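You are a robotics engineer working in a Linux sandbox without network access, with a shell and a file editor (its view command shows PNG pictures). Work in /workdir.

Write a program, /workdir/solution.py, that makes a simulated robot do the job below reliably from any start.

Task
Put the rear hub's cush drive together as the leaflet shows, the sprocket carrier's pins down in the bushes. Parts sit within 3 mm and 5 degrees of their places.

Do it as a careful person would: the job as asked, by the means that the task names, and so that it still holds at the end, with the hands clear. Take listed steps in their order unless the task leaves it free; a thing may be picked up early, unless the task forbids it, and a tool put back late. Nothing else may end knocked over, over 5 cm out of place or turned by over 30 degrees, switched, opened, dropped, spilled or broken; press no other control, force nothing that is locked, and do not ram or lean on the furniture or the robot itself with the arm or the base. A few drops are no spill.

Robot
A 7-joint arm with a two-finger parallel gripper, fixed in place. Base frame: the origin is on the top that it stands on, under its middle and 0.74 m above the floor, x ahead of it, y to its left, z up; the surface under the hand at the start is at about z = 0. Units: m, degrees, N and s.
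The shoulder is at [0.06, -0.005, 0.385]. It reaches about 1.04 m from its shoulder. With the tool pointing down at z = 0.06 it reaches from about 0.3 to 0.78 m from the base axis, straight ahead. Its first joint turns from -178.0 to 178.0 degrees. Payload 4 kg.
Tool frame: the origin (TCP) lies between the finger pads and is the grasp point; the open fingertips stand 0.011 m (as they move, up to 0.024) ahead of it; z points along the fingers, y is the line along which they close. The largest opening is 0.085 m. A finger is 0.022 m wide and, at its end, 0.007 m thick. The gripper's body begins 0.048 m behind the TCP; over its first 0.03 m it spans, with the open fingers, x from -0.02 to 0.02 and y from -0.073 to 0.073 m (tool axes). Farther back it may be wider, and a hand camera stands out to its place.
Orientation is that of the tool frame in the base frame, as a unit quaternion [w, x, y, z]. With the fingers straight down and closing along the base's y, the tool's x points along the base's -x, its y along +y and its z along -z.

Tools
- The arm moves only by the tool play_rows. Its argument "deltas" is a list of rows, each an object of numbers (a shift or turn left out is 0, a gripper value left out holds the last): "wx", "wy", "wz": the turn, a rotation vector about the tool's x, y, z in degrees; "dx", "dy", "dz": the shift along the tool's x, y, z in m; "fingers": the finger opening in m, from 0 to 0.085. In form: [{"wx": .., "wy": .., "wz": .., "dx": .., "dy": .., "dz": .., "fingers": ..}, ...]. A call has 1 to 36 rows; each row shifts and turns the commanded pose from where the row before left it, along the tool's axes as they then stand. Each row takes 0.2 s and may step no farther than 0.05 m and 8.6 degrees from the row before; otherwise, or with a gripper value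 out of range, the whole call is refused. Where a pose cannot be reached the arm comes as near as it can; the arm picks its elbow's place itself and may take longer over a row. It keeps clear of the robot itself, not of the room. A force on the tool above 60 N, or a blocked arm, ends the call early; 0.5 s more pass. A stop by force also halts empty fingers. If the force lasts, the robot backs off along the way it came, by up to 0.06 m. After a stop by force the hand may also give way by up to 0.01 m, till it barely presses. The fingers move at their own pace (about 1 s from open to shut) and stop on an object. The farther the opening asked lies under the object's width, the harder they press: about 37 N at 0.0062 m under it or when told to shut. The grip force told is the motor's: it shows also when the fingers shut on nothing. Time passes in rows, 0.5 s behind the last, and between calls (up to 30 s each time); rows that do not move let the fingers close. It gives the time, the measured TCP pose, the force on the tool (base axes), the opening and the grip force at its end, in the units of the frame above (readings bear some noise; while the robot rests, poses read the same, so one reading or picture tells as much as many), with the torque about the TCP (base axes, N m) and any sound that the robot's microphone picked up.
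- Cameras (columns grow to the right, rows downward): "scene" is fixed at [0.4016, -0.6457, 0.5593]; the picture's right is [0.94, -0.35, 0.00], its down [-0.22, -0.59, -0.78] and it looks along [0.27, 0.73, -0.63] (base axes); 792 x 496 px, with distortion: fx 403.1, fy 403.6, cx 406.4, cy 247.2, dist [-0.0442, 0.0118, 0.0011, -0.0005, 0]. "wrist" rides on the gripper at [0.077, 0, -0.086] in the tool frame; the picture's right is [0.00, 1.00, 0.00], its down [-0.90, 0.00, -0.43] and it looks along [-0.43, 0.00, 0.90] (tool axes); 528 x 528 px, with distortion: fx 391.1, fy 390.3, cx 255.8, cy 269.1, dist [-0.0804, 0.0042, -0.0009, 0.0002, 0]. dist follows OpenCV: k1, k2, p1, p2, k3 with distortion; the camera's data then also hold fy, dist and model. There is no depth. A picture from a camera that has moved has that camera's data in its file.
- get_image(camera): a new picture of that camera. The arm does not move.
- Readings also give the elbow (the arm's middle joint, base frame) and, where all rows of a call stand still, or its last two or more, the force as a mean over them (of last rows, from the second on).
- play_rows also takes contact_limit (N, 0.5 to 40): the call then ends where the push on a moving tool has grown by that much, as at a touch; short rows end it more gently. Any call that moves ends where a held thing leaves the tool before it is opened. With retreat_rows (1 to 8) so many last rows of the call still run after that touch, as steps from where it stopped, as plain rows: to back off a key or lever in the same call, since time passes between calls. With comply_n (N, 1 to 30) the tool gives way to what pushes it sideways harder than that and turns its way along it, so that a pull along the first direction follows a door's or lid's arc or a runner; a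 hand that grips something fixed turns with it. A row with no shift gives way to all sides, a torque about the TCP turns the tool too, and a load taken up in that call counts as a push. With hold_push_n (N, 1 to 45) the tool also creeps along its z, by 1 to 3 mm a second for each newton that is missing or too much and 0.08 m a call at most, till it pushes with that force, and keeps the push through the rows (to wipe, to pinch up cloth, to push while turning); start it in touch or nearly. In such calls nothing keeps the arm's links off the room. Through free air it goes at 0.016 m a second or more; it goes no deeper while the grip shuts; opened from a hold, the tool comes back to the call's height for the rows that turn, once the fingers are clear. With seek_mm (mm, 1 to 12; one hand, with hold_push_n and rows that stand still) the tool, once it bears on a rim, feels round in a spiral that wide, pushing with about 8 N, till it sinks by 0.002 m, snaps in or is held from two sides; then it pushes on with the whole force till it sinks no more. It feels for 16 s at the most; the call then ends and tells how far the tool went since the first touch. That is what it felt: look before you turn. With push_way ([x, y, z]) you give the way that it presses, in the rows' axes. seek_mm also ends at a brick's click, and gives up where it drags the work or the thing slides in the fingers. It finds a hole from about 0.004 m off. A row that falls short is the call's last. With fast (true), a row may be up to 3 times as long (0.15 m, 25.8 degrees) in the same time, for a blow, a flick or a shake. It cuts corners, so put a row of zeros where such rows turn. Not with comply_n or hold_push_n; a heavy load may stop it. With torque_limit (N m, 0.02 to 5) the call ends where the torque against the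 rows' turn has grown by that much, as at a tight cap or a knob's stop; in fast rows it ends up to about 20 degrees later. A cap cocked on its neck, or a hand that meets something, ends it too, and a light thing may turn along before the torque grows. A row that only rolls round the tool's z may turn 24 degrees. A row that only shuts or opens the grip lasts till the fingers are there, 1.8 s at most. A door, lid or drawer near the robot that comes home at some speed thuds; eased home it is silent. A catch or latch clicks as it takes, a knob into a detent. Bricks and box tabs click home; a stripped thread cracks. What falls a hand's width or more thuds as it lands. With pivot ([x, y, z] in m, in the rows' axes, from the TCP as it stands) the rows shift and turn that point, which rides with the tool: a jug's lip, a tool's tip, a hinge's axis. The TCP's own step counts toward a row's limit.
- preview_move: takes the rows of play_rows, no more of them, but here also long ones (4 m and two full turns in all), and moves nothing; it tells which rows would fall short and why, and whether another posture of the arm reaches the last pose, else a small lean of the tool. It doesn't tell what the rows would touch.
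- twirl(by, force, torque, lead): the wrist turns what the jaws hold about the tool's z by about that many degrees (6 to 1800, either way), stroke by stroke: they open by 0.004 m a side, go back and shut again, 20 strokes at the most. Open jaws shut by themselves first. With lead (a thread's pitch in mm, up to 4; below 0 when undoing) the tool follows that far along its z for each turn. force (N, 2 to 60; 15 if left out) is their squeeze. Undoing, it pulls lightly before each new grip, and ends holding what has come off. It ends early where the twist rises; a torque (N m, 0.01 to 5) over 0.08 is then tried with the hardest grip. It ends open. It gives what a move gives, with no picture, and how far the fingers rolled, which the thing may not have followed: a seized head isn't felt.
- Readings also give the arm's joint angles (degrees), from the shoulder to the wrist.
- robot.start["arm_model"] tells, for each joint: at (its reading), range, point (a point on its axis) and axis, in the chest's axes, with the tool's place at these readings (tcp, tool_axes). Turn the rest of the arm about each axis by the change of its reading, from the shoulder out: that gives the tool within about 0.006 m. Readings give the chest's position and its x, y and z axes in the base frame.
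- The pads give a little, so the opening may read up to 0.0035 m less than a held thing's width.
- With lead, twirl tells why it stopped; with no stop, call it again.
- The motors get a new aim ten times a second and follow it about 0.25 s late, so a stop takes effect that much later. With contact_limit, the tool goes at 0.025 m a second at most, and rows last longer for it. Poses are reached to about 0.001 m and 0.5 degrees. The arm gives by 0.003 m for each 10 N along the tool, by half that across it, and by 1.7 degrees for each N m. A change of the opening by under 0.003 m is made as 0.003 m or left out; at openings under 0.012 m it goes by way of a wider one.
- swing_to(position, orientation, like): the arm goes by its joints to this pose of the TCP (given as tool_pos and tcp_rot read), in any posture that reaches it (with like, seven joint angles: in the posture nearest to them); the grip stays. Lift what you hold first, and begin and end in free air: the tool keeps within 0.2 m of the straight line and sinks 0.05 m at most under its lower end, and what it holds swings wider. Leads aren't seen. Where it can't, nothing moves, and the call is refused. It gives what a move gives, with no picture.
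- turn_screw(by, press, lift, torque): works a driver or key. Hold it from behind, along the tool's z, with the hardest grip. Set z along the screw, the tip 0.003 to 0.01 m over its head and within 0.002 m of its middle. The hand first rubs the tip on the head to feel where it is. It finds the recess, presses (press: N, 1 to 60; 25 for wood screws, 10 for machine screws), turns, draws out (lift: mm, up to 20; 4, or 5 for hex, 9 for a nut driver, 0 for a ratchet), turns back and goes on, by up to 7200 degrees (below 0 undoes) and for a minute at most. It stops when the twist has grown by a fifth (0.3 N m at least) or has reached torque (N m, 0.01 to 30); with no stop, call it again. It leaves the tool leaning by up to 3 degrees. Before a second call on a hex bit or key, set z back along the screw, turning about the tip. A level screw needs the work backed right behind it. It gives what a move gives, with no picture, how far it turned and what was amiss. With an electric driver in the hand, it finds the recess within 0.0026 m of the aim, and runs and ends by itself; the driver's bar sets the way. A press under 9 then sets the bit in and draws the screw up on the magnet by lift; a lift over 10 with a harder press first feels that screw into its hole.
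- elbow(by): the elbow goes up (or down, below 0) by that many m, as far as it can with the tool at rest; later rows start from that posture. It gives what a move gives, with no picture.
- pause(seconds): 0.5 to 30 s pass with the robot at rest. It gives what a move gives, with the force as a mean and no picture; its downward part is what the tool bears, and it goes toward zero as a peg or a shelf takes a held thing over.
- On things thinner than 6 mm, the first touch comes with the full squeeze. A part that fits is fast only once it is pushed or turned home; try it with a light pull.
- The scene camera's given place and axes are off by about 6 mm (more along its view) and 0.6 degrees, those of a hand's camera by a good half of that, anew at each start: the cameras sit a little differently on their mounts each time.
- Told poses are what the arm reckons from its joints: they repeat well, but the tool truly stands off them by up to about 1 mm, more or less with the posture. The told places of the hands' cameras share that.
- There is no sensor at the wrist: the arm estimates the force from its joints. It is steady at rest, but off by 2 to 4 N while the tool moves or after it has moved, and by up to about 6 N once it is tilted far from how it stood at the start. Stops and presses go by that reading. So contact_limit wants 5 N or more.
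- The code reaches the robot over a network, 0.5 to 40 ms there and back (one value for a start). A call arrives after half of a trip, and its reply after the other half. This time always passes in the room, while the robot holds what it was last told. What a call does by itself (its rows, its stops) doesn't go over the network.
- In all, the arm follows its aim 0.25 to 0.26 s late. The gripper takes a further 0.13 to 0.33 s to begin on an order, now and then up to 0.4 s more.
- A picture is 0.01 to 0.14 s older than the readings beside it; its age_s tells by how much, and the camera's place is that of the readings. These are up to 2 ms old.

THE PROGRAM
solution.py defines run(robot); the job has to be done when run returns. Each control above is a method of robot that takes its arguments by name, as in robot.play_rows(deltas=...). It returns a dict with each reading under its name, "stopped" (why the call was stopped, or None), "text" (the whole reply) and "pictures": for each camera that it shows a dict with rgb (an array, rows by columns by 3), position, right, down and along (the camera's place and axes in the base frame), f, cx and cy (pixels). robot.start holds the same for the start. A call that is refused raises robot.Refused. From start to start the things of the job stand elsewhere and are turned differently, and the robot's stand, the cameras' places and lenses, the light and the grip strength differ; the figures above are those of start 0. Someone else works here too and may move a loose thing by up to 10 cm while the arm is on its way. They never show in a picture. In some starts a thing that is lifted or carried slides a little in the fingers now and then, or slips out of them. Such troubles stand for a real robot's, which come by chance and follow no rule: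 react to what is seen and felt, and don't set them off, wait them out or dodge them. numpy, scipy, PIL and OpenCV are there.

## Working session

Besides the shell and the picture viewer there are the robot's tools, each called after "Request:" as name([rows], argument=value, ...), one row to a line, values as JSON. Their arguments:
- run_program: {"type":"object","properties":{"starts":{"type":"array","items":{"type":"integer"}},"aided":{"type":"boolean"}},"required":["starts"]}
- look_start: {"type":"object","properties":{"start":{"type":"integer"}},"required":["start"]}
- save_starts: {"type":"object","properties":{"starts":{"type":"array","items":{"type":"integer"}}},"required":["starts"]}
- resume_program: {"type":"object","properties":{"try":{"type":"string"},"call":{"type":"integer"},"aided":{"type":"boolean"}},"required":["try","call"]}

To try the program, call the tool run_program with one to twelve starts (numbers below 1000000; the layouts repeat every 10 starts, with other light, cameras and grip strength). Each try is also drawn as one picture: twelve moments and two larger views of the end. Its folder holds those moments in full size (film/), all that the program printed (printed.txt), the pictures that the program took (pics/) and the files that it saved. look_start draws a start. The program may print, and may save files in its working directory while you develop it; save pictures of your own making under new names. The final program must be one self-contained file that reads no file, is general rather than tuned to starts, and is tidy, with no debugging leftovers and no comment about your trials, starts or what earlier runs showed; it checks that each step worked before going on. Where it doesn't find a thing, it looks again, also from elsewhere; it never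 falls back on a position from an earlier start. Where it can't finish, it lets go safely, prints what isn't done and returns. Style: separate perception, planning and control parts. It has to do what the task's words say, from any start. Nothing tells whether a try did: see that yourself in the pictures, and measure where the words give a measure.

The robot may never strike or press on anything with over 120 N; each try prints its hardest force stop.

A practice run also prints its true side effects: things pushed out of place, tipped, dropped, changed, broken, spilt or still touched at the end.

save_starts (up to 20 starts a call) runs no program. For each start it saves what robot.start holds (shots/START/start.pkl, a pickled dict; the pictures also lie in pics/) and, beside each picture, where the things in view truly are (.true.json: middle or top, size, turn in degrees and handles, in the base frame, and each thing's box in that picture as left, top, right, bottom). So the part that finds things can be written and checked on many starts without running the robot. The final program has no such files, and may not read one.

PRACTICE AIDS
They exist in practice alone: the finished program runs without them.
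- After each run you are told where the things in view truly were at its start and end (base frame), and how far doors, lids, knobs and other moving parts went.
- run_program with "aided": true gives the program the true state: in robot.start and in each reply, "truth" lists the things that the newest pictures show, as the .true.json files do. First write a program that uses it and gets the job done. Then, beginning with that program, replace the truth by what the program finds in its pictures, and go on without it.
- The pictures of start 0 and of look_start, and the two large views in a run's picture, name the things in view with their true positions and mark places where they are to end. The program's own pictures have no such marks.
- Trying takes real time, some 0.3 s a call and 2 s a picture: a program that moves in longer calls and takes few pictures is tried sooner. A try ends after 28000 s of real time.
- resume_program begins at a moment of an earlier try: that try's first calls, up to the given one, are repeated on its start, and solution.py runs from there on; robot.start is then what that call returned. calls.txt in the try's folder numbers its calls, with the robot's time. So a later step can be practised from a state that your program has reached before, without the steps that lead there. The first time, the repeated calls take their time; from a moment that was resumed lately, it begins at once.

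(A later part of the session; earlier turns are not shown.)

```bash
cd /workdir; cat src/c_planning.py
```

```text
# =============================================================================
# Planning
#
# A tool pose is [x, y, z, heading, roll, lean]; arrays may hold many of them.
# The heading is that of the tool's -x and a positive lean points the fingers
# that way. Headings lie within one turn below the arm's azimuth, which keeps
# moves between them away from the last joint's end stop.
# =============================================================================

FINGERS_DOWN = np.diag([-1.0, 1.0, -1.0])
SHOULDER = np.array([0.06, 0.0, 0.385])
UPPER_ARM, FOREARM, WRIST_TO_TCP = 0.4208, 0.3143, 0.3095
TRANSIT_MARGIN = 0.012
TRANSIT_FLOOR = 0.06        # clears a small part that stands where none is known
STANDOFF = 0.06


def tool_axes(poses):
    angles = np.asarray(poses)[..., 3:] * [1, 1, -1]
    return turn("ZXY", angles) @ FINGERS_DOWN


def azimuth(points):
    """Direction from the shoulder, continuous all round the arm's front and sides."""
    return np.degrees(np.arctan2(points[..., 1] - SHOULDER[1], points[..., 0] - SHOULDER[0]))


def as_poses(positions, axes, near=None):
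    angles = Rotation.from_matrix(axes @ FINGERS_DOWN).as_euler("ZXY", degrees=True) * [1, 1, -1]
    middle = azimuth(positions - WRIST_TO_TCP * axes[..., 2]) - 180 if near is None else near
    angles[..., 0] = middle + wrap(angles[..., 0] - middle)
    return np.concatenate([np.broadcast_to(positions, angles.shape), angles], axis=-1)


def shifted(poses, by):
    moved = np.array(poses, float)
    moved[..., :3] += by
    return moved


def backed_off(poses, by):
    return shifted(poses, -by * tool_axes(poses)[..., 2])


def steps_between(way, stride, twist):
    """Poses along the straight legs of a way, no farther apart than a stride and a twist."""
    poses = [np.asarray(way[0], float)[None]]
    for a, b in zip(way, way[1:]):
        count = np.ceil(max(np.linalg.norm(b[:3] - a[:3]) / stride,
                            np.hypot(abs(b[3] - a[3]) + abs(b[5] - a[5]) / 2, np.linalg.norm(b[4:] - a[4:])) / twist))
        poses.append(np.linspace(a, b, int(count) + 1)[1:])
    return np.vstack(poses)


def elbow_and_wrist(poses):
    """Where the arm's middle joints are with the elbow at its highest."""
    wrist = backed_off(poses, WRIST_TO_TCP)[..., :3]
    span = np.linalg.norm(wrist - SHOULDER, axis=-1, keepdims=True)
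    out = (wrist - SHOULDER) / span
    cosine = np.clip((span ** 2 + FOREARM ** 2 - UPPER_ARM ** 2) / (2 * span * FOREARM), -1, 1)
    return wrist - FOREARM * (cosine * out + np.sqrt(1 - cosine ** 2) * np.cross(unit(np.cross(UP, out)), out)), wrist


def strain(poses, slack=0.0):
    """How awkward poses are for the arm with its elbow up; infinite where they are out of reach."""
    axes = tool_axes(poses)
    tool_y, tool_z = axes[..., 1], axes[..., 2]
    elbow, wrist = elbow_and_wrist(poses)
    span = np.linalg.norm(wrist - SHOULDER, axis=-1)
    sideways = unit(np.cross(UP, wrist - SHOULDER))
    forearm = unit(wrist - elbow)
    hinge = np.cross(forearm, tool_z)
    bend = np.degrees(np.arccos(np.clip(np.sum(forearm * tool_z, -1), -1, 1)))
    inward_bend = np.degrees(np.arcsin(np.clip(np.sum(hinge * sideways, -1), -1, 1)))
    hinge = hinge + 0.4 * sideways
    twist = np.degrees(np.arctan2(np.sum(np.cross(tool_y, hinge) * tool_z, -1), np.sum(tool_y * hinge, -1)))
    rough = poses[..., 3] - azimuth(wrist)
    last_joint = np.abs(180 + rough + wrap(twist - rough))
    cost = (np.maximum(span - 0.69, 0) / 0.03 + np.maximum(0.28 - span, 0) / 0.03 + np.maximum(bend - 95, 0) / 15
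            + np.maximum(last_joint - 110, 0) / 30 + np.maximum(15 - inward_bend, 0) / 25)
    within = ((span < 0.728 + 0.004 * slack) & (span > 0.252 - 0.006 * slack) & (bend < 112 + 4 * slack)
              & (last_joint < 155 + 40 * slack) & (inward_bend > -25 - 15 * slack))
    return np.where(within, cost, np.inf)


@lru_cache(maxsize=None)
def hand_points(opening_mm):
    """Points on the hand's skin and the extra room that each needs for its spacing."""
    points, padding = [], []
    for index, box in enumerate(finger_boxes(opening_mm / 1000) + HAND_BOXES):
        spacing, pad = (0.006, 0.0) if index < 2 else (0.01, 0.001) if index < 6 else (0.022, 0.006)
        grid = np.array(list(product(*[np.linspace(a, b, int(np.ceil(abs(b - a) / spacing)) + 1) for a, b in box])))
        skin = np.any([np.isclose(grid[:, i], end) for i in range(3) for end in box[i]], axis=0)
        points.append(grid[skin])
        padding.append(np.full(skin.sum(), pad))
    return np.vstack(points), np.concatenate(padding)


def hand_at(poses, opening, held=None):
    """The points of the hand, and of what it holds, at each pose, with their padding."""
    points, padding = hand_points(round(opening * 1000))
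    if held:
        outline = held.outline_points()
        points, padding = np.vstack([points, outline]), np.append(padding, np.full(len(outline), 0.002))
    return points @ np.swapaxes(tool_axes(poses), 1, 2) + poses[:, None, :3], padding


def room_at(scene, points, without=None, berth=0.0):
    """Distance of points from the nearest obstacle; parts count as wider by the berth."""
    low, high = STAND_PLATE
    gaps = [points[..., 2] - (0.0 if scene.board else LEAFLET_HEIGHT),
            corner_distance(*np.moveaxis(np.abs(points - (low + high) / 2) - (high - low) / 2, -1, 0))]
    if scene.board:
        gaps.append(scene.board.distance(points))
    if scene.leaflet:
        gaps += [scene.leaflet.distance(points) - 0.002, LEAFLET_DEPTH - scene.leaflet.local(points)[..., 0]]
    gap = np.min(gaps, axis=0)
    low_down = points[..., 2] < 0.16
    for body in scene.bodies(without):
        gap[low_down] = np.minimum(gap[low_down], body.distance(points[low_down]) - berth)
    return gap


def clearance(scene, poses, opening, held=None, without=None, berth=0.0):
    """The least room round the hand, and round what it holds, at each pose."""
    poses, room = np.atleast_2d(poses), []
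    for some in np.array_split(poses, len(poses) // 100 + 1):
        points, padding = hand_at(some, opening, held)
        room.append((room_at(scene, points, without, berth) - padding).min(axis=1))
    return np.concatenate(room)


def plan_route(scene, start, goal, opening, held=None):
    """The lowest clear way between two poses, as a list of poses, or None."""
    margin = min(TRANSIT_MARGIN, clearance(scene, [start, goal], opening, held).min() - 0.002)
    ends = np.array([start, goal])
    ends[:, 2] += np.maximum(TRANSIT_FLOOR - hand_at(ends, opening, held)[0][..., 2].min(axis=1), 0.0)
    for rise in (None, 0.0, 0.02, 0.04, 0.07, 0.11, 0.16, 0.24):
        a, b = ends.copy()
        if rise is not None:
            a[2] = b[2] = max(a[2], b[2]) + rise
        middle = (a + b) / 2
        middle[:2] = SHOULDER[:2] + 0.48 * unit(middle[:2] - SHOULDER[:2])
        for via in ([], [np.append(b[:3], a[3:])], [np.append(a[:3], b[3:])],
                    [np.append(middle[:3], a[3:]), np.append(middle[:3], b[3:])]):
            way = [start, a, *via, b, goal]
            poses = steps_between(way, 0.015, 6)
            if np.isfinite(strain(poses[1:], slack=1)).all() and clearance(scene, poses, opening, held).min() >= margin:
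                return way
    return None


def effort(poses, start):
    """A small cost for turning the hand away from how it stands."""
    return np.linalg.norm(poses[..., 3:] - start[3:], axis=-1) / 300


def best_first(costs, count=8):
    return [index for index in np.argsort(costs)[:count] if np.isfinite(costs[index])]


def plan_views(scene, target, distance, start, opening, heading=None, slant=10.0):
    """Poses, best first, from which the hand camera sees a point above the fingers.

    The slant is the wanted angle between the line of sight and the vertical.
    """
    sight = unit(np.array([-0.3, 0.0, 0.95]))
    axes = tool_axes(np.array([[0, 0, 0, h, 0, lean] for h in range(0, 360, 15) for lean in range(-48, 25, 8)], float))
    cameras = target - distance * axes @ sight
    poses = as_poses(cameras - axes @ CAMERA_IN_TOOL, axes)
    cost = strain(poses) + np.abs(np.degrees(np.arccos(-(axes @ sight)[:, 2])) - slant) / 15
    cost += effort(poses, start) if heading is None else np.abs(wrap(poses[:, 3] - heading)) / 25
    keep = np.isfinite(cost)
    poses, cameras, cost = poses[keep], cameras[keep], cost[keep]
    if not len(poses):
        return []
    cost[clearance(scene, poses, opening) < 0.02] = np.inf
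    if scene.leaflet:
        sight_lines = np.linspace(target + 0.05 * unit(cameras - target), cameras, 12)
        cost[room_at(scene, sight_lines).min(axis=0) < 0] = np.inf
    return [poses[index] for index in best_first(cost)]


@dataclass(eq=False)
class Grasp:
    pose: np.ndarray
    width: float        # of the part between the pads
    opening: float      # of the jaws on the way in
    held: Body          # the part in the tool frame, its z towards the end that is to be the top

    def following(self, before, after):
        """The same grasp on a part whose measured pose has changed a little."""
        axis = after.axis * np.sign(after.axis @ before.axis)
        swing = Rotation.align_vectors([axis], [before.axis])[0].as_matrix()
        position = after.pos + swing @ (self.pose[:3] - before.pos)
        return replace(self, pose=as_poses(position, swing @ tool_axes(self.pose), near=self.pose[3]))


def side_grips(part, ends, spins, lean, height, beyond=0.0):
    """Grips across a part that aim at a height on its axis and reach a little beyond it.

    Each is the part's frame, the tool's axes and the fingertips' place in that frame, and the width.
    """
    for end, spin in product(ends, spins):
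        frame = part.rot if part.kind is CARRIER else frame_along(end * part.axis)
        axes = turn("ZY", [spin, -lean]) @ FINGERS_DOWN
        yield frame, axes, height * UP + beyond * axes[:, 2], 2 * part.kind.radius


def end_grips(part):
    """Grips on a lying part's two faces."""
    for end, spin, beyond in product((1, -1), range(0, 360, 15), (0.007, 0.003, -0.002)):
        axes = turn("ZX", [spin, 90])
        yield frame_along(end * part.axis), axes, beyond * axes[:, 2], part.kind.length


def grips_for(part, purpose):
    """Grips to 'fit' a part in its seat, to 'stand' it on end or to 'shift' it as it lies; each with a cost."""
    up = 1 if part.axis[2] >= 0 else -1
    if purpose == "fit":
        for lean in range(-32, 33, 8):
            depth = part.kind.grip_depth - 0.007 * abs(np.sin(np.radians(lean)))
            for grip in side_grips(part, [up], range(0, 360, 15), lean, part.kind.length / 2 - depth):
                yield *grip, abs(lean) / 12
        return
    spins = [side + roll for side in (0, 180) for roll in (-18, -12, -6, 0, 6, 12, 18)]
    leans = (-58, -52, -46, 26, 32, 38, 44) if purpose == "stand" else range(-90, 91, 15)
    places = {(-0.003, 0.002): 0.0, (-0.004, -0.001): 0.3, (-0.005, -0.004): 0.9, (0.001, 0.002): 0.3}
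    for lean, (height, beyond) in product(leans, places):
        cost = places[height, beyond]
        if purpose == "stand":
            lowest = height - beyond * np.cos(np.radians(lean)) - PAD_HALF_WIDTH * abs(np.sin(np.radians(lean)))
            if lowest < 0.003 - part.kind.length / 2:
                continue
            cost += abs(lean - 38) / 20 if lean > 0 else 0.8 + abs(lean + 52) / 15
        for grip in side_grips(part, (1, -1), spins if part.tilt > 45 else range(0, 360, 15), lean, height, beyond):
            yield *grip, cost
    if purpose == "shift" and part.tilt > 45:
        for grip in end_grips(part):
            yield *grip, 0.5


def plan_grasps(scene, part, purpose, start):
    """Clear grasps within reach, best first."""
    frames, local, tips, widths, cost = map(np.array, zip(*grips_for(part, purpose)))
    axes = frames @ local
    tcps = tips - np.array([fingertip_reach(width) for width in widths])[:, None] * local[..., 2]
    downward = np.flatnonzero((axes[:, 2, 2] < -0.4) & (np.abs(axes[:, 2, 1]) < 0.45))
    if not len(downward):
        return []
    poses = as_poses(part.pos + np.einsum("nij,nj->ni", frames, tcps)[downward], axes[downward])
    cost = (cost[downward] + strain(poses) + 0.3 * strain(backed_off(poses, STANDOFF), slack=1)
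            + np.abs(poses[:, 4]) / 10 + effort(poses, start))
    ranked = []
    for i in best_first(cost, 400):
        k = downward[i]
        if len(ranked) >= 8 and cost[i] > sorted(entry[0] for entry in ranked)[7]:
            break
        for extra, penalty in ((0.016, 0.0), (0.008, 1.0)):
            opening = widths[k] + extra
            closing = shifted(poses[i], (fingertip_reach(widths[k]) - fingertip_reach(opening)) * axes[k, :, 2])
            way = [closing] + [backed_off(poses[i], by) for by in (0.012, 0.03, STANDOFF)] + [shifted(poses[i], 0.03 * UP)]
            room = clearance(scene, way, opening, without=part).min()
            if room > 0.0012:
                held = Body(part.kind, -tcps[k] @ local[k], local[k].T)
                ranked.append((cost[i] + penalty + max(0.005 - room, 0) / 0.002, Grasp(poses[i], widths[k], opening, held)))
                break
    return [grasp for _, grasp in sorted(ranked, key=lambda entry: entry[0])[:8]]


def pose_to_hold(held, target, near=None):
    """The tool pose that brings a held part to a target pose."""
    axes = target.rot @ held.rot.T
    return as_poses(target.pos - axes @ held.pos, axes, near)


def plan_hovers(scene, held, seat, start, width, height):
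    """Poses, best first, that hold a part upright with its foot at a height over its seat's mouth."""
    kind = held.kind
    spins = seat.target.yaw + np.arange(0, 360, 72 if kind is CARRIER else 15)
    centre = np.append(seat.target.pos[:2], seat.mouth + height + kind.length / 2)
    poses = np.array([pose_to_hold(held, Body(kind, centre, turn("z", spin))) for spin in spins])
    entered = shifted(poses, -(height + 0.008) * UP)
    room = clearance(scene, entered, width + 0.01)
    cost = strain(poses) + effort(poses, start) + np.where(room > 0.001, np.maximum(0.004 - room, 0) / 0.002, np.inf)
    return [poses[index] for index in best_first(cost)]


def plan_set_downs(scene, held, rot, start, width):
    """Poses, best first, that rest a held part, turned from rot about the vertical, on a free spot of the board."""
    grid = np.array(list(product(*[np.arange(0.035 - side / 2, side / 2 - 0.03, 0.02) for side in BOARD_SIZE], [0.0])))
    spots = scene.board.to_world(grid)
    outline = Body(held.kind, np.zeros(3), rot).outline_points()
    spots[:, 2] = BOARD_TOP - outline[:, 2].min()
    girth = np.linalg.norm(outline[:, :2], axis=1).max()
    to_edge = (BOARD_SIZE / 2 - np.abs(grid[:, :2])).min(axis=1)
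    room = np.min([to_edge, *[body.distance(spots) for body in scene.bodies()]], axis=0) - girth
    reach = np.linalg.norm(spots[:, :2] - SHOULDER[:2], axis=1)
    cost = (np.where(room > 0.015, np.maximum(0.05 - room, 0) / 0.015, np.inf) + np.maximum(np.abs(reach - 0.52) - 0.1, 0) / 0.03
            + np.linalg.norm(spots[:, :2] - start[:2], axis=1) / 0.3)
    chosen = best_first(cost, 25)
    if not chosen:
        return []
    poses = np.array([pose_to_hold(held, Body(held.kind, spots[index], turn("z", spin) @ rot))
                      for index in chosen for spin in range(0, 360, 20)])
    cost = np.repeat(cost[chosen], 18) + strain(poses) + effort(poses, start)
    chosen = best_first(cost, 150)
    if not chosen:
        return []
    poses, cost = poses[chosen], cost[chosen]
    cost += np.maximum(0.12 - room_at(scene, elbow_and_wrist(poses)[1]), 0) / 0.03
    cost[clearance(scene, poses, width + 0.016, berth=0.012) < 0.001] = np.inf
    return [poses[index] for index in best_first(cost)]
```

```bash
cd /workdir; cat src/d_control.py
```

```text
# =============================================================================
# Control
# =============================================================================

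class Setback(Exception):
    """A step did not work out; the job looks again and retries."""


class Arm:
    """Moves the tool along ways of poses and keeps track of the commanded pose."""

    STILL = {"dx": 0.0}

    def __init__(self, robot):
        self.robot = robot
        self.reading = robot.start
        position, axes = self.frame
        self.aim = as_poses(position, axes, near=azimuth(position) + self.reading["joint angles"][6] - 180)
        self.mount = np.zeros(6)    # error of the hand camera's told place

    @property
    def frame(self):
        w, x, y, z = self.reading["tcp_rot"]
        return np.array(self.reading["tool_pos"], float), Rotation.from_quat([x, y, z, w]).as_matrix()

    @property
    def pose(self):
        return as_poses(*self.frame, near=self.aim[3])

    @property
    def opening(self):
        return self.reading["width"]

    @staticmethod
    def rows(poses):
        axes = tool_axes(poses)
        shifts = np.einsum("nij,ni->nj", axes[:-1], np.diff(poses[:, :3], axis=0))
        turns = Rotation.from_matrix(np.swapaxes(axes[:-1], 1, 2) @ axes[1:]).as_rotvec(degrees=True)
        return [dict(zip(("dx", "dy", "dz", "wx", "wy", "wz"), map(float, row))) for row in np.hstack([shifts, turns])]

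    def can_follow(self, way):
        poses = steps_between([self.aim, *way], 0.5, 25)
        if len(poses) < 2:
            return True
        try:
            return "fall short" not in self.robot.preview_move(deltas=self.rows(poses[:37]))["text"]
        except self.robot.Refused:
            return False

    def follow(self, way, stride=0.04, opening=None):
        """Move through free air, easing at each corner. Raises a Setback short of the end."""
        poses = [self.aim]
        for pose in way:
            leg = steps_between([poses[-1], pose], stride, 7.5)[1:]
            if len(leg):
                poses += [(poses[-1] + leg[0]) / 2, *leg[:-1], (leg[-1] + (leg[-2] if len(leg) > 1 else leg[-1])) / 2, pose, pose]
        poses = np.array(poses + [poses[-1]])
        for first in range(0, len(poses) - 1, 36):
            part = poses[first:first + 37]
            rows = self.rows(part)
            if opening is not None:
                rows[0]["fingers"] = float(opening)
            self.reading = self.robot.play_rows(deltas=rows)
            self.aim = part[-1].copy()
            miss = self.pose - self.aim
            if self.reading["stopped"] or np.linalg.norm(miss[:3]) > 0.005 or np.abs(miss[3:]).max() > 2.5:
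                self.aim = self.pose
                raise Setback(f"the arm stopped short ({self.reading['stopped'] or 'out of reach'})")
            self.aim += 0.3 * miss

    def feel(self, goal, force=8.0):
        """Move slowly and straight to a pose. Tells whether something stopped the tool first."""
        start = self.aim
        length = np.linalg.norm(goal[:3] - start[:3])
        poses = np.linspace(start, goal, min(int(length / 0.003) + 2, 37))
        self.reading = self.robot.play_rows(deltas=self.rows(poses), contact_limit=force)
        share = (self.frame[0] - start[:3]) @ unit(goal[:3] - start[:3]) / max(length, 1e-6)
        stopped = bool(self.reading["stopped"]) or (1 - share) * length > 0.004
        self.aim = start + np.clip(share, 0, 1) * (goal - start) if stopped else goal.copy()
        return stopped

    def press_down(self, force, seek_mm=None):
        """Bear down with a force, feeling round for a hole if asked to, and take the force off again."""
        options = {"seek_mm": seek_mm} if seek_mm else {}
        down = (-UP @ tool_axes(self.aim)).tolist()
        self.reading = self.robot.play_rows(deltas=[self.STILL] * 8, hold_push_n=force, push_way=down, **options)
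        reached = self.pose
        for _ in range(12):
            if self.reading["wrist_force"][2] < 4:
                break
            back = (0.0003 * self.reading["wrist_force"][2] * UP) @ tool_axes(self.aim)
            self.reading = self.robot.play_rows(deltas=[dict(zip(("dx", "dy", "dz"), map(float, back)))])
        self.aim = self.pose
        return reached

    def set_jaws(self, opening):
        self.reading = self.robot.play_rows(deltas=[{"fingers": float(np.clip(opening, 0.0, FULL_OPENING))}])

    def wait(self, seconds):
        self.reading = self.robot.pause(seconds=seconds)

    def raise_elbow(self, allowed_sag):
        """Bring the elbow back up, away from the bench, if it has drifted down."""
        sag = elbow_and_wrist(self.aim)[0][2] - self.reading["elbow"][2]
        if sag > allowed_sag:
            with suppress(self.robot.Refused):
                self.reading = self.robot.elbow(by=float(sag))

    def look(self):
        data = self.robot.get_image(camera="wrist")["pictures"]["wrist"]
        return Picture(data, self.mount, hand=(*self.frame, self.opening))


class Job:
    """The steps of the assembly, each checked before the next."""

    ATTEMPTS = 8
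    HOVER = 0.012

    def __init__(self, robot):
        self.robot = robot
        self.arm = Arm(robot)
        self.scene = Scene()
        self.grasp = None

    # --- moving -------------------------------------------------------------

    def travel(self, goals, opening=None, onward=lambda index: []):
        """Go to the first goal that has a clear way, also for the moves onward from it. Tells which."""
        held = self.grasp.held if self.grasp else None
        for allowed_sag in (0.04, 0.005):
            self.arm.raise_elbow(allowed_sag)
            for index, goal in enumerate(goals):
                jaws = opening(index) if callable(opening) else opening
                way = plan_route(self.scene, self.arm.aim, goal, max(self.arm.opening, jaws or 0.0), held)
                if way is not None and self.arm.can_follow(way[1:] + onward(index)):
                    self.arm.follow(way[1:], stride=0.025 if held else 0.04, opening=jaws)
                    return index
        raise Setback("no clear way to the next pose")

    def rise(self, by):
        """Go straight up, drawing in towards the shoulder where the arm is at its full stretch."""
        goal = shifted(self.arm.aim, by * UP)
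        if not np.isfinite(strain(goal, slack=1)):
            goal = backed_off(shifted(self.arm.aim, by / 2 * UP), by / 2)
        self.arm.follow([goal], stride=0.012)

    def view(self, target, distance, **options):
        """A picture of a point, taken with the jaws out of the way."""
        self.travel(plan_views(self.scene, np.asarray(target), distance, self.arm.aim, FULL_OPENING, **options), FULL_OPENING)
        return self.arm.look()

    # --- finding things -----------------------------------------------------

    def hub_candidates(self):
        """Things that look like the hub: first in the start pictures, then from along an arc."""
        hand = (*self.arm.frame, self.arm.opening)
        for camera, data in self.robot.start["pictures"].items():
            yield from find_hubs(Picture(data, self.arm.mount, hand) if camera == "wrist" else Picture(data))
        first = azimuth(self.arm.aim)
        for swing in (0, 40, -40, 80, -80, 120, -120):
            try:
                yield from find_hubs(self.view(SHOULDER * [1, 1, 0] + 0.42 * spokes(1, first + swing)[0], 0.55))
            except Setback:
                continue

    def find_bench(self):
        """Find the hub, the board under it and the leaflet, from high up."""
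        self.arm.follow([shifted(self.arm.aim, max(0.35 - self.arm.aim[2], 0.0) * UP)])
        for guess in self.hub_candidates():
            pictures = []
            for heading in (-100, -260, -180):
                try:
                    pictures.append(self.view(guess.pos, 0.55, heading=azimuth(guess.pos) + heading, slant=0))
                except Setback:
                    continue
                hubs = [hub for hub in find_hubs(pictures[-1]) if np.linalg.norm(hub.pos - guess.pos) < 0.06]
                if not hubs:
                    break
                if len(pictures) > 1:
                    board, leaflet = find_board(pictures, hubs[0]), find_leaflet(pictures, hubs[0])
                    if board and leaflet:
                        self.scene.hub, self.scene.board, self.scene.leaflet = hubs[0], board, leaflet
                        return pictures
        raise Setback("the hub, its board and the leaflet were not found")

    def calibrate_camera(self):
        """Look at the hub from all round to learn how the hand camera truly sits."""
        pictures, centre = [], self.scene.hub.pos
        for heading, distance in ((-290, 0.24), (-215, 0.2), (-140, 0.24), (-65, 0.2), (-180, 0.3), (-100, 0.3), (-260, 0.3)):
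            try:
                pictures.append(self.view(centre, distance, heading=azimuth(centre) + heading, slant=17))
            except Setback:
                continue
            result = calibrate(pictures, self.scene.hub) if len(pictures) >= 4 else None
            if result:
                self.arm.mount[:], self.scene.hub = result
                return
        raise Setback("the hand camera could not be calibrated on the hub")

    def observe(self, picture=None):
        """Bring the list of loose parts up to date from a picture."""
        picture = picture or self.arm.look()
        self.scene.loose = update_parts(picture, self.scene.loose, self.scene.hub, self.scene.fitted(),
                                        self.scene.board, self.scene.leaflet)
        return picture

    def missing(self):
        """The kinds of which fewer parts are known than there are empty seats."""
        wanted = [seat.target.kind for index, seat in enumerate(self.scene.seats) if index not in self.scene.filled]
        known = [part.kind for part in self.scene.loose]
        return {kind for kind in wanted if known.count(kind) < wanted.count(kind)}

    def search(self, done, near=None):
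        """Look over the board and the bench round it until done() holds: from above, then closer and wider."""
        board = self.scene.board
        first = [(spot, 0.4, 5) for spot in board.to_world([[x, 0, 0] for x in (-0.22, 0.0, 0.22)])]
        wider = [(spot, 0.3, 20) for spot in board.to_world(
            [[x, y, 0] for x in (-0.42, -0.21, 0.0, 0.21, 0.42) for y in (-0.3, -0.13, 0.13)])]
        wider += [(spot, 0.3, 20) for spot in board.to_world([[x, 0.3, 0] for x in (-0.42, -0.21, 0.0, 0.21, 0.42)])]
        for views in ([] if near is None else [(near * [1, 1, 0], 0.32, 5)], first, wider):
            while views and not done():
                views.sort(key=lambda view: np.linalg.norm(view[0][:2] - self.arm.aim[:2]))
                spot, distance, slant = views.pop(0)
                try:
                    self.observe(self.view(spot, distance, slant=slant))
                except Setback:
                    continue
        return done()

    def nearest(self, part, within):
        """The known loose part that is this one seen anew."""
        alike = [other for other in self.scene.loose
                 if other.kind is part.kind and np.linalg.norm(other.pos - part.pos) < within]
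        return min(alike, key=lambda other: np.linalg.norm(other.pos - part.pos), default=None)

    # --- handling -----------------------------------------------------------

    def pick(self, part, purpose):
        """Grasp a part and lift it, looking at it again on the way and just before the jaws shut."""
        for _ in range(3):
            grasps = plan_grasps(self.scene, part, purpose, self.arm.aim)
            grasp = grasps[self.travel([backed_off(g.pose, STANDOFF) for g in grasps], lambda i: grasps[i].opening,
                                       lambda i: [grasps[i].pose, shifted(grasps[i].pose, 0.03 * UP)])]
            self.observe()
            planned, part = part, self.nearest(part, 0.02)
            if part is None:
                raise Setback(f"the {planned.kind.name} is not where it was seen")
            if abs(part.axis @ planned.axis) < np.cos(np.radians(25)):
                raise Setback(f"the {part.kind.name} does not lie as it was seen")
            grasp = grasp.following(planned, part)
            way = steps_between([self.arm.aim, grasp.pose], 0.01, 5)
            if np.linalg.norm(part.pos - planned.pos) < 0.008 and clearance(self.scene, way, grasp.opening, without=part).min() > 0.001:
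                break
        else:
            raise Setback(f"no clear grasp on the {part.kind.name}")

        self.arm.follow([backed_off(grasp.pose, 0.04)], stride=0.012)
        if self.arm.feel(grasp.pose):
            self.arm.follow([backed_off(self.arm.aim, 0.03)], stride=0.012)
            raise Setback(f"the hand met something on its way to the {part.kind.name}")
        seen = measure_at_rest(part, self.arm.look(), self.scene.bodies(without=part))
        if seen is None:
            self.arm.follow([backed_off(self.arm.aim, 0.03)], stride=0.012)
            raise Setback(f"the {part.kind.name} is not between the fingers")
        grasp = grasp.following(part, seen)
        if np.linalg.norm(grasp.pose[:2] - self.arm.frame[0][:2]) > 0.0015:
            self.arm.feel(grasp.pose)
        self.arm.set_jaws(0.0)
        if abs(self.arm.opening - grasp.width) > 0.003:
            self.arm.set_jaws(grasp.opening)
            raise Setback(f"the jaws did not shut on the {part.kind.name}")
        self.scene.loose.remove(part)
        self.grasp = grasp
        self.rise(0.05)

    def check_hold(self):
        """A picture of the held part, after measuring in it how the part sits in the hand."""
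        if self.arm.opening < self.grasp.width - 0.004:
            raise Setback(f"the {self.grasp.held.kind.name} slipped out of the fingers")
        picture = self.arm.look()
        self.grasp.held = measure_in_hand(self.grasp.held, picture) or self.grasp.held
        return picture

    def let_go(self):
        self.arm.set_jaws(self.grasp.width + 0.012)
        self.grasp = None
        self.rise(0.06)

    def set_down(self, upright):
        """Rest the held part on a free spot of the board, on end or lying as it is."""
        held, width = self.grasp.held, self.grasp.width
        poses = plan_set_downs(self.scene, held, np.eye(3), self.arm.aim, width) if upright else []
        poses = poses or plan_set_downs(self.scene, held, held.out_of(*self.arm.frame).rot, self.arm.aim, width)
        pose = poses[self.travel([shifted(pose, 0.025 * UP) for pose in poses], onward=lambda i: [poses[i]])]
        target = self.grasp.held.out_of(pose[:3], tool_axes(pose))
        self.check_hold()
        pose = pose_to_hold(self.grasp.held, target, near=pose[3])
        self.arm.follow([shifted(pose, 0.012 * UP)], stride=0.012)
        self.arm.feel(shifted(pose, -0.004 * UP), force=6)
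        self.scene.loose.append(self.grasp.held.out_of(*self.arm.frame))
        self.let_go()

    def line_up(self, index):
        """Bring the held part just over its seat, measuring both in the same picture."""
        kind = self.grasp.held.kind
        for _ in range(4):
            picture = self.check_hold()
            now = self.grasp.held.out_of(*self.arm.frame)
            if kind in (TUBE, BUSH):
                self.scene.hub = measure_at_rest(self.scene.hub, picture, [now, *self.scene.fitted()]) or self.scene.hub
            seat = self.scene.seats[index]
            centre = seat.target.pos[:2]
            if kind is SPACER:
                carrier = measure_at_rest(self.scene.seats[index - 1].target, picture, [now])
                centre = carrier.pos[:2] if carrier else centre
            spin = now.yaw + (wrap(seat.target.yaw - now.yaw, 72) if kind is CARRIER else 0.0)
            target = Body(kind, np.append(centre, seat.mouth + 0.005 + kind.length / 2), turn("z", spin))
            pose = pose_to_hold(self.grasp.held, target, near=self.arm.aim[3])
            settled = np.linalg.norm(now.pos[:2] - centre) < 0.003 and now.tilt < 3
            self.arm.follow([pose if settled else shifted(pose, (self.HOVER - 0.005) * UP)], stride=0.006)
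            if settled:
                return seat
        raise Setback(f"the {kind.name} could not be lined up with its seat")

    def insert(self, index):
        """Lower the held part into its seat as far as the fingers allow, and let go of it."""
        kind, seat = self.grasp.held.kind, self.scene.seats[index]
        hovers = plan_hovers(self.scene, self.grasp.held, seat, self.arm.aim, self.grasp.width, self.HOVER)
        self.travel(hovers, onward=lambda i: [shifted(hovers[i], -0.03 * UP)])

        def depth():
            return seat.mouth - (self.grasp.held.out_of(*self.arm.frame).pos[2] - kind.length / 2)

        for attempt in range(4):
            seat = self.line_up(index)
            full = seat.mouth - (seat.target.pos[2] - kind.length / 2)
            way = np.linspace(self.arm.aim, shifted(self.arm.aim, -(full + 0.008) * UP), 40)
            free = np.cumprod(clearance(self.scene, way, self.grasp.width + 0.006) > 0.0015).sum()
            self.arm.feel(way[max(free, 1) - 1])
            if depth() < 0.005 and attempt > 0:
                self.arm.press_down(10, seek_mm=4)
            if self.arm.opening < self.grasp.width - 0.004:
                raise Setback(f"the {kind.name} slipped out of the fingers")
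            if depth() >= (full - 0.004 if kind is CARRIER else 0.005):
                return self.let_go()
            self.arm.follow([shifted(self.arm.aim, (depth() + self.HOVER) * UP)], stride=0.006)
        raise Setback(f"the {kind.name} did not go into its seat")

    def is_seated(self, index):
        """Check in pictures that a seat holds its part, right down."""
        seat = self.scene.seats[index]
        others = [other.target for k, other in enumerate(self.scene.seats) if k in self.scene.filled and k != index]
        for swing in (None, 0, 90, -90):
            try:
                picture = self.arm.look() if swing is None else self.view(
                    seat.target.pos, 0.19, heading=self.arm.aim[3] + swing, slant=25)
            except Setback:
                continue
            if sits_at(seat.target, picture, others):
                return True
        return False

    # --- the job ------------------------------------------------------------

    def choose(self, kind):
        """The next part of a kind, and what to do with it."""
        if not self.search(lambda: any(part.kind is kind for part in self.scene.loose)):
            raise Setback(f"no {kind.name} was found")
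        parts = sorted((part for part in self.scene.loose if part.kind is kind),
                       key=lambda part: (part.tilt > 30, np.linalg.norm(part.pos - self.scene.hub.pos)))
        for part, purpose in [(part, "fit" if part.tilt < 30 else "stand") for part in parts] + [(part, "shift") for part in parts]:
            if plan_grasps(self.scene, part, purpose, self.arm.aim):
                return part, purpose
        raise Setback(f"no {kind.name} can be grasped")

    def recover(self, near):
        """Get the hand free and clear, and see where things are now."""
        if self.grasp and self.arm.opening > self.grasp.width - 0.004:
            self.set_down(upright=True)
        elif self.grasp:
            self.grasp = None
            self.arm.wait(3)
        self.rise(0.04)
        self.observe(self.view(near * [1, 1, 0], 0.3, slant=5))
        self.search(lambda: not self.missing())

    def fill(self, index):
        kind, setbacks = self.scene.seats[index].target.kind, 0
        for _ in range(2 * self.ATTEMPTS):
            try:
                part, purpose = self.choose(kind)
                self.pick(part, purpose)
                if purpose != "fit":
                    self.set_down(upright=purpose == "stand")
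                    continue
                self.insert(index)
                if not self.is_seated(index):
                    raise Setback(f"the {kind.name} is not down in its seat")
                self.scene.filled.add(index)
                return
            except Setback as setback:
                print(f"Looking again: {setback}.")
                setbacks += 1
                if setbacks == self.ATTEMPTS:
                    break
                self.recover(self.arm.frame[0])
        raise Setback(f"the {kind.name} could not be fitted")

    def assemble(self):
        self.find_bench()
        self.calibrate_camera()
        self.search(lambda: not self.missing())
        for index in range(len(self.scene.seats)):
            self.fill(index)

    def withdraw(self):
        """Put down whatever is held and lift the hand clear."""
        if self.grasp:
            self.set_down(upright=True)
        self.rise(max(0.25 - self.arm.aim[2], 0.0))


def run(robot):
    job = Job(robot)
    try:
        job.assemble()
        print("The cush drive is together.")
    except Setback as setback:
        print(f"Not done: {setback}.")
    job.withdraw()
```

```bash
cd /workdir; cat dev/load.py; echo ------; cat dev/dbg.py; echo ------; cat /tmp/t8.py; echo ------; cat /tmp/t9.py; echo -----; cat build.sh; cat dev/sheet.py
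```

```text
import pickle,glob,sys,time,json
for f in ('a_model','b_perception','c_planning'): exec(open(f'/workdir/src/{f}.py').read(),globals())
np.set_printoptions(precision=3,suppress=True,linewidth=160)
KINDS={k.name:k for k in (TUBE,BUSH,SPACER,CARRIER,HUB)}
def body_of(t):
    k=KINDS[t['name']]; c=np.array(t['centre'],float)
    if k in (HUB,CARRIER): return Body(k,c,turn('z',t['yaw']+90))
    if 45<t['tilt']<135: return Body(k,c,frame_along(turn('z',t['yaw'])@[0,1.,0]))
    return Body(k,c,np.eye(3))
def B(b): return b and Body(KINDS[b[0]],b[1],b[2])
def log(run): return pickle.load(open(run+'/log.pkl','rb'))
def hand_of(l):
    w,x,y,z=l['quat']; return np.array(l['pos'],float),Rotation.from_quat([x,y,z,w]).as_matrix(),l['width']
def rgb_of(l): return cv2.imdecode(l['pic']['rgb'],1)
def pic(l,mount): return Picture(dict(l['pic'],rgb=rgb_of(l)),mount,hand_of(l))
def truths(l): return [body_of(t) for t in l['truth'] if t['name'] in KINDS]
RUNS=sorted(r[:-8] for r in glob.glob('/workdir/runs/01[01]_*/log.pkl'))
def draw(im,p,b,col=(0,255,0),k=1):
    for u in p.project(edges_of(b,p.position)[:,:3]): cv2.circle(im,tuple((((u+.5)*k-.5)*8).astype(int)),6,col,-1,cv2.LINE_AA,3)
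def sheet(ims,C,name='sheet'):
    ims=list(ims)
    while len(ims)%C: ims.append(ims[0]*0)
    cv2.imwrite(f'/workdir/pics/{name}.png',np.vstack([np.hstack(ims[i:i+C]) for i in range(0,len(ims),C)]))
def calibrated(r,L):
    import os
    if os.path.exists(r+'/mount.npy'): return np.load(r+'/mount.npy')
    m=np.zeros(6); calibrate([pic(l,m) for l in L if l['tag'] in ('calibrate_camera','find_bench')],B(L[-1]['hub'])); np.save(r+'/mount.npy',m); return m
def scene_of(r,L,l):
    s=Scene(); hub=B(L[-1]['hub']); lay=json.load(open('/workdir/dev/layouts.json'))[int(r[-1])]
    s.hub=hub; s.board=Board(hub.pos[:2]+[.035,0],90); lf=[t for t in lay if 'leaflet' in t['name']][0]
    s.leaflet=Leaflet(np.array(lf['centre'][:2])-[.094,0],lf['yaw']+90); s.filled=set(l['filled']); return s
------


# ---------------- debug wrapper (development only) ----------------
import pickle, time, traceback
LOG=[]; STATE={}; TRACE=[]; _print=print
def print(*a):
    s=' '.join(map(str,a)); TRACE.append(s)
    if s[:1] not in '[ ': _print(f"[c{STATE['calls']}]",s[:110])
KINDS={k.name:k for k in (TUBE,BUSH,SPACER,CARRIER,HUB)}
def body_of(t):
    k=KINDS[t['name']]; c=np.array(t['centre'],float)
    if k in (HUB,CARRIER): return Body(k,c,turn('z',t['yaw']+90))
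    if 45<t['tilt']<135: return Body(k,c,frame_along(turn('z',t['yaw'])@[0,1.,0]))
    return Body(k,c,np.eye(3))
def fmt(v):
    if isinstance(v,Body): return f"{v.kind.name.split()[-1]}{np.round(v.pos*1e3,1).tolist()}t{v.tilt:.1f}"
    if isinstance(v,np.ndarray): return str(np.round(v,3).tolist())
    if callable(v): return ''
    return str(v)
def traced(cls,name):
    f=getattr(cls,name)
    def g(self,*a,**k):
        STATE['tag']=name; STATE.setdefault('stack',[]).append(name)
        print(f"[{self.arm.reading['t']:.0f}s c{STATE['calls']}]{' '*len(STATE['stack'])}{name}",*[fmt(v) for v in a])
        try: return f(self,*a,**k)
        finally: STATE['stack'].pop()
    setattr(cls,name,g)
for n in ('find_bench','calibrate_camera','pick','set_down','insert','is_seated','recover','withdraw','search'): traced(Job,n)
class Spy:
    def __init__(s,robot): s.r=robot; s.start=robot.start; s.Refused=robot.Refused; s.last=robot.start; STATE['calls']=0; STATE['truth']=robot.start.get('truth'); STATE['stack']=[]
    def __getattr__(s,name):
        def f(**k):
            o=getattr(s.r,name)(**k); STATE['calls']+=1
            if name=='get_image':
                STATE['truth']=o.get('truth'); job=STATE['job']; p=dict(o['pictures'][k['camera']])
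                p['rgb']=cv2.imencode('.png',p['rgb'])[1]
                B=lambda b:(b.kind.name,b.pos.copy(),b.rot.copy())
                LOG.append(dict(call=STATE['calls'],tag='/'.join(STATE['stack']),pic=p,pos=s.last['tool_pos'],quat=s.last['tcp_rot'],width=s.last['width'],t=s.last['t'],truth=o.get('truth'),
                    mount=job.arm.mount.copy(),held=B(job.grasp.held) if job.grasp else None,filled=set(job.scene.filled),loose=[B(b) for b in job.scene.loose],
                    hub=job.scene.hub and B(job.scene.hub),board=job.scene.board and (job.scene.board.xy,job.scene.board.yaw),leaflet=job.scene.leaflet and (job.scene.leaflet.xy,job.scene.leaflet.yaw)))
            elif name=='preview_move':
                if 'fall short' in o['text']: print('      preview:',o['text'][:130])
            else:
                s.last=o
                if o['stopped'] or 'contact_limit' in k or 'hold_push_n' in k or name=='elbow':
                    print('      ',name,'tcp',o['tool_pos'],'F',o['wrist_force'],'w',o['width'],'E',o['elbow'][2],'J',np.round(o['joint angles']).astype(int).tolist(),(o['stopped'] or '')[:60 if 'contact_limit' in k else 200])
                if any(w in o['text'] for w in ('thud','click','sound','heard')): print('      SOUND',o['text'][-150:])
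            return o
        return f
_Job_init=Job.__init__
def _init(self,robot): _Job_init(self,robot); STATE['job']=self
Job.__init__=_init
_run=run
def run(robot):
    t0=time.time()
    try: _run(Spy(robot))
    except Exception: _print(traceback.format_exc())
    pickle.dump(LOG,open('log.pkl','wb')); open('trace.txt','w').write('\n'.join(TRACE)+'\n')
    print('real',round(time.time()-t0),'cpu',round(time.process_time()),'pictures',len(LOG))
------
exec(open('/workdir/dev/load.py').read())
out=[]
for r in RUNS[int(sys.argv[1])::2]:
    L=log(r); m=calibrated(r,L)
    for i,l in enumerate(L):
        if l['held'] or (l['tag']=='is_seated' and i%2): continue
        p=pic(l,m); T=[b for b in truths(l) if b.kind is not HUB]; s=scene_of(r,L,l)
        t0=time.time(); cs=list(find_carrier(p,s)); t1=time.time()
        s.loose=[b for b in T if b.kind is CARRIER and np.linalg.norm(b.pos[:2]-s.hub.pos[:2])>.01]
        C=[(c,LASTSCORE) for c in find_small_parts(p,s,False)]; blk=s.solids()
        C=[(c,belief(c,p,blk),1+1e-3*sc) for c,sc in C]+[(c,agreement(c,p),1) for c in cs]
        vis=[p.sees(edges_of(b,p.position)[:,:3],[x for x in [s.board,s.leaflet,s.hub]+T if x is not b]).mean() for b in T]
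        pk=lambda b:(b.kind.name,b.pos,b.rot)
        out.append((r,i,l['tag'],p.position,[(pk(c),a,k) for c,a,k in C],[(pk(b),v) for b,v in zip(T,vis)],t1-t0,time.time()-t1,s.hub.pos))
pickle.dump(out,open(f'/tmp/det{sys.argv[1]}.pkl','wb'))
------
exec(open('/workdir/dev/load.py').read())
D=pickle.load(open('/tmp/det0.pkl','rb'))+pickle.load(open('/tmp/det1.pkl','rb'))
print('time',np.percentile([d[6] for d in D],[50,90,100]),np.percentile([d[7] for d in D],[50,90,100]),len(D))
LL={};good={};bad=[];miss=[]
for r,i,tag,eye,C,T,_,_,hub in D:
    C=sorted([(B(c),a,k) for c,a,k in C],key=lambda c:-c[1]*c[2]); T=[(B(b),v) for b,v in T]; keep=[]
    px=lambda a,b:np.linalg.norm(np.cross(unit(a.pos-eye),b.pos-eye))
    if r not in LL: LL={r:log(r)}
    p=pic(LL[r][i],calibrated(r,LL[r]))
    for c in C:
        if all((c[0].kind is CARRIER)!=(k[0].kind is CARRIER) or overlap(c[0],k[0],p)<.3 for k in keep): keep.append(c)
    same=lambda c,b:c.kind is b.kind and np.linalg.norm(c.pos-b.pos)<.008 and abs(c.axis@b.axis)>.95
    for c,a,k in keep:
        if any(same(c,b) for b,v in T): good.setdefault((c.kind.name,c.tilt>45),[]).append(a*k); good.setdefault('rough '+c.kind.name,[]).append((k-1)*1e3)
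        elif a*k>.2: bad.append((round(a*k,2),r[-3:],i,tag,c.kind.name[:6],c.pos,round(c.tilt),round(k,2),'d',np.linalg.norm(c.pos-eye).round(2),[(b.kind.name[:6],round(b.tilt),((c.pos-b.pos)*1e3).round(),round(v,2)) for b,v in T if np.linalg.norm(c.pos-b.pos)<.03]))
    for b,v in T:
        if v>.8 and np.linalg.norm(b.pos-eye)<.58 and (b.kind is CARRIER or np.linalg.norm(b.pos[:2]-hub[:2])>.07) and not any(same(c,b) and a*k>.25 for c,a,k in keep): miss.append((r[-3:],i,tag,b.kind.name[:6],b.pos,round(b.tilt),round(v,2),np.linalg.norm(b.pos-eye).round(2),[(round(a,2),round(k,2)) for c,a,k in C if same(c,b)][:1]))
for k,v in good.items(): print(k,len(v),np.percentile(v,[0,5,25,50,95]).round(2))
print('BAD',len(bad))
for b in sorted(bad,key=lambda b:-b[0])[:25]: print(*b)
print('MISS',len(miss))
for b in miss[:25]: print(*b)
import random
items=sorted(bad,key=lambda b:-b[0]); items=items[:int(sys.argv[2])][::int(sys.argv[3])] if len(sys.argv)>1 else []
ims=[];cache={}
for b in sorted(items,key=lambda b:b[1]):
    r=[x for x in RUNS if x.endswith(b[1])][0]
    if r not in cache: cache={r:log(r)}
    L=cache[r]; l=L[b[2]]; p=pic(l,calibrated(r,L)); d=[d for d in D if d[0]==r and d[1]==b[2]][0]; c=[B(c) for c,a,k in d[4] if np.allclose(c[1],b[5])][0]
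    u=p.project(c.pos); k=160/(.08*p.scale(c.pos)); M=np.array([[k,0,80-k*u[0]],[0,k,80-k*u[1]]])
    im=cv2.warpAffine(rgb_of(l)[...,::-1],M,(160,160),flags=cv2.INTER_CUBIC)
    for q in p.project(edges_of(c,p.position)[:,:3]): cv2.circle(im,tuple((((q-u)*k+80)*8).astype(int)),4,(0,255,0),-1,cv2.LINE_AA,3)
    cv2.putText(im,f"{b[0]:.2f} {b[4][:5]} {b[1]}/{b[2]}",(2,12),0,.38,(0,0,255),1); ims.append(im)
if ims: sheet(ims,10)
-----
#!/bin/bash
cd /workdir
python3 - "$@" <<'PY'
import sys,glob
parts=[open(f).read().strip('\n') for f in sorted(glob.glob('src/*.py'))+sys.argv[1:]]
open('solution.py','w').write('\n\n\n'.join(parts)+'\n')
PY
python3 -c "import solution" && echo built
import pickle,sys,cv2,numpy as np
L=pickle.load(open(sys.argv[1]+'/log.pkl','rb')); idx=eval(sys.argv[2]); S=int(sys.argv[3]) if len(sys.argv)>3 else 400; C=1600//S
ims=[]
for i in idx:
    l=L[i]; im=cv2.resize(cv2.imdecode(l['pic']['rgb'],1)[...,::-1],(S,S),interpolation=cv2.INTER_AREA).copy()
    cv2.putText(im,f"{i} {l['tag']}",(4,14),0,.45,(0,255,0),1); ims.append(im)
while len(ims)%C: ims.append(ims[0]*0)
cv2.imwrite('pics/sheet.png',np.vstack([np.hstack(ims[i:i+C]) for i in range(0,len(ims),C)]))
```

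```bash
cd /workdir; ls /tmp/*.py /tmp/det*; python3 /tmp/t9.py 2>&1 | cut -c1-220
```

```text
/tmp/det0.pkl
/tmp/det1.pkl
/tmp/t1.py
/tmp/t10.py
/tmp/t11.py
/tmp/t2.py
/tmp/t3.py
/tmp/t4.py
/tmp/t5.py
/tmp/t6.py
/tmp/t7.py
/tmp/t8.py
/tmp/t9.py
time [0.005 0.59  0.749] [0.83  2.118 3.848] 242
('black axle spacer', np.False_) 45 [0.   0.14 0.49 0.53 0.66]
rough black axle spacer 49 [0.34 0.45 0.7  0.75 0.86]
('cush bush', np.False_) 173 [0.   0.33 0.52 0.57 0.67]
rough cush bush 219 [0.35 0.44 0.64 0.71 0.8 ]
('cush bush', np.True_) 46 [0.   0.   0.15 0.39 0.62]
('brass distance tube', np.False_) 34 [0.3  0.35 0.38 0.42 0.52]
rough brass distance tube 38 [0.45 0.57 0.64 0.68 0.79]
('sprocket carrier', np.False_) 43 [0.27 0.29 0.34 0.45 0.55]
rough sprocket carrier 43 [0. 0. 0. 0. 0.]
('brass distance tube', np.True_) 4 [0.04 0.06 0.13 0.17 0.27]
('black axle spacer', np.True_) 4 [0.   0.03 0.14 0.2  0.54]
BAD 9
0.33 103 6 search sprock [0.375 0.198 0.045] 2 1 d 0.41 [('sprock', 0, array([-2.,  7.,  8.]), np.float64(0.57))]
0.31 104 9 pick black  [0.335 0.431 0.027] 90 1.0 d 0.25 [('black ', 0, array([ 0.,  2., -3.]), np.float64(0.81))]
0.3 rt2 26 pick black  [0.321 0.969 0.016] 90 1.0 d 0.5 []
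0.28 101 4 calibrate_camera sprock [0.314 0.215 0.043] 1 1 d 0.36 [('sprock', 0, array([-1.,  6.,  6.]), np.float64(0.86))]
0.28 104 2 find_bench sprock [0.289 0.172 0.046] 2 1 d 0.6 [('sprock', 0, array([-2.,  4.,  9.]), np.float64(0.66))]
0.26 104 8 search sprock [0.289 0.173 0.046] 1 1 d 0.42 [('sprock', 0, array([-2.,  5.,  9.]), np.float64(0.46))]
0.22 108 14 pick black  [0.182 0.571 0.03 ] 0 1.0 d 0.19 [('cush b', 0, array([0., 4., 3.]), np.float64(1.0))]
0.21 109 6 search black  [0.455 0.322 0.016] 90 1.0 d 0.42 [('black ', 90, array([ 1., 15.,  1.]), np.float64(0.9))]
0.21 101 5 calibrate_camera black  [0.337 0.576 0.027] 90 1.0 d 0.28 [('black ', 0, array([ 1., -2., -3.]), np.float64(0.66))]
MISS 27
rt2 33 pick cush b [0.419 0.704 0.015] 90 1.0 0.18 [(np.float64(0.14), 1.0)]
rt2 34 pick cush b [0.419 0.704 0.015] 90 1.0 0.13 [(np.float64(0.13), 1.0)]
rt2 35 recover cush b [0.416 0.706 0.015] 90 1.0 0.28 [(np.float64(0.13), 1.0)]
rt2 37 pick cush b [0.416 0.706 0.015] 90 1.0 0.13 [(np.float64(0.0), 1.0)]
103 6 search brass  [0.454 0.377 0.013] 90 0.83 0.41 [(np.float64(0.1), 1.0)]
103 22 pick cush b [0.308 0.753 0.015] 90 1.0 0.22 [(np.float64(0.19), 1.0)]
103 23 pick cush b [0.308 0.753 0.015] 90 1.0 0.16 [(np.float64(0.0), 1.0)]
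103 38 pick cush b [0.308 0.753 0.015] 90 1.0 0.13 [(np.float64(0.21), 1.0)]
107 0 find_bench brass  [0.311 0.344 0.031] 0 1.0 0.52 [(np.float64(0.0), 1.0)]
107 30 pick cush b [0.254 0.809 0.015] 90 1.0 0.13 [(np.float64(0.05), 1.0)]
109 6 search black  [0.454 0.307 0.015] 90 0.9 0.43 [(np.float64(0.0), 1.0)]
109 15 pick cush b [0.244 0.807 0.015] 90 0.9 0.22 [(np.float64(0.0), 1.0)]
109 15 pick cush b [0.314 0.69  0.027] 0 1.0 0.19 [(np.float64(0.19), 1.0)]
109 28 pick cush b [0.244 0.807 0.015] 90 1.0 0.13 [(np.float64(0.0), 1.0)]
101 4 calibrate_camera sprock [0.315 0.209 0.037] 0 0.86 0.37 [(np.float64(0.26), 1)]
101 7 pick black  [0.336 0.578 0.03 ] 0 1.0 0.19 [(np.float64(0.13), 1.0)]
101 8 pick black  [0.336 0.578 0.03 ] 0 0.88 0.13 [(np.float64(0.15), 1.0)]
104 9 pick black  [0.335 0.429 0.03 ] 0 0.81 0.25 [(np.float64(0.0), 1.0)]
104 17 pick cush b [0.345 0.755 0.015] 90 0.83 0.2 [(np.float64(0.01), 1.0)]
104 21 pick cush b [0.345 0.755 0.015] 90 1.0 0.21 [(np.float64(0.11), 1.0)]
104 30 pick cush b [0.345 0.755 0.015] 90 1.0 0.13 [(np.float64(0.12), 1.0)]
108 6 search brass  [0.354 0.614 0.013] 90 0.81 0.46 [(np.float64(0.17), 1.0)]
108 6 search black  [0.354 0.335 0.015] 90 0.9 0.41 [(np.float64(0.0), 1.0)]
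108 14 pick cush b [0.182 0.567 0.027] 0 1.0 0.19 [(np.float64(0.11), 1.0)]
108 15 pick cush b [0.182 0.567 0.027] 0 1.0 0.14 [(np.float64(0.22), 1.0)]
```

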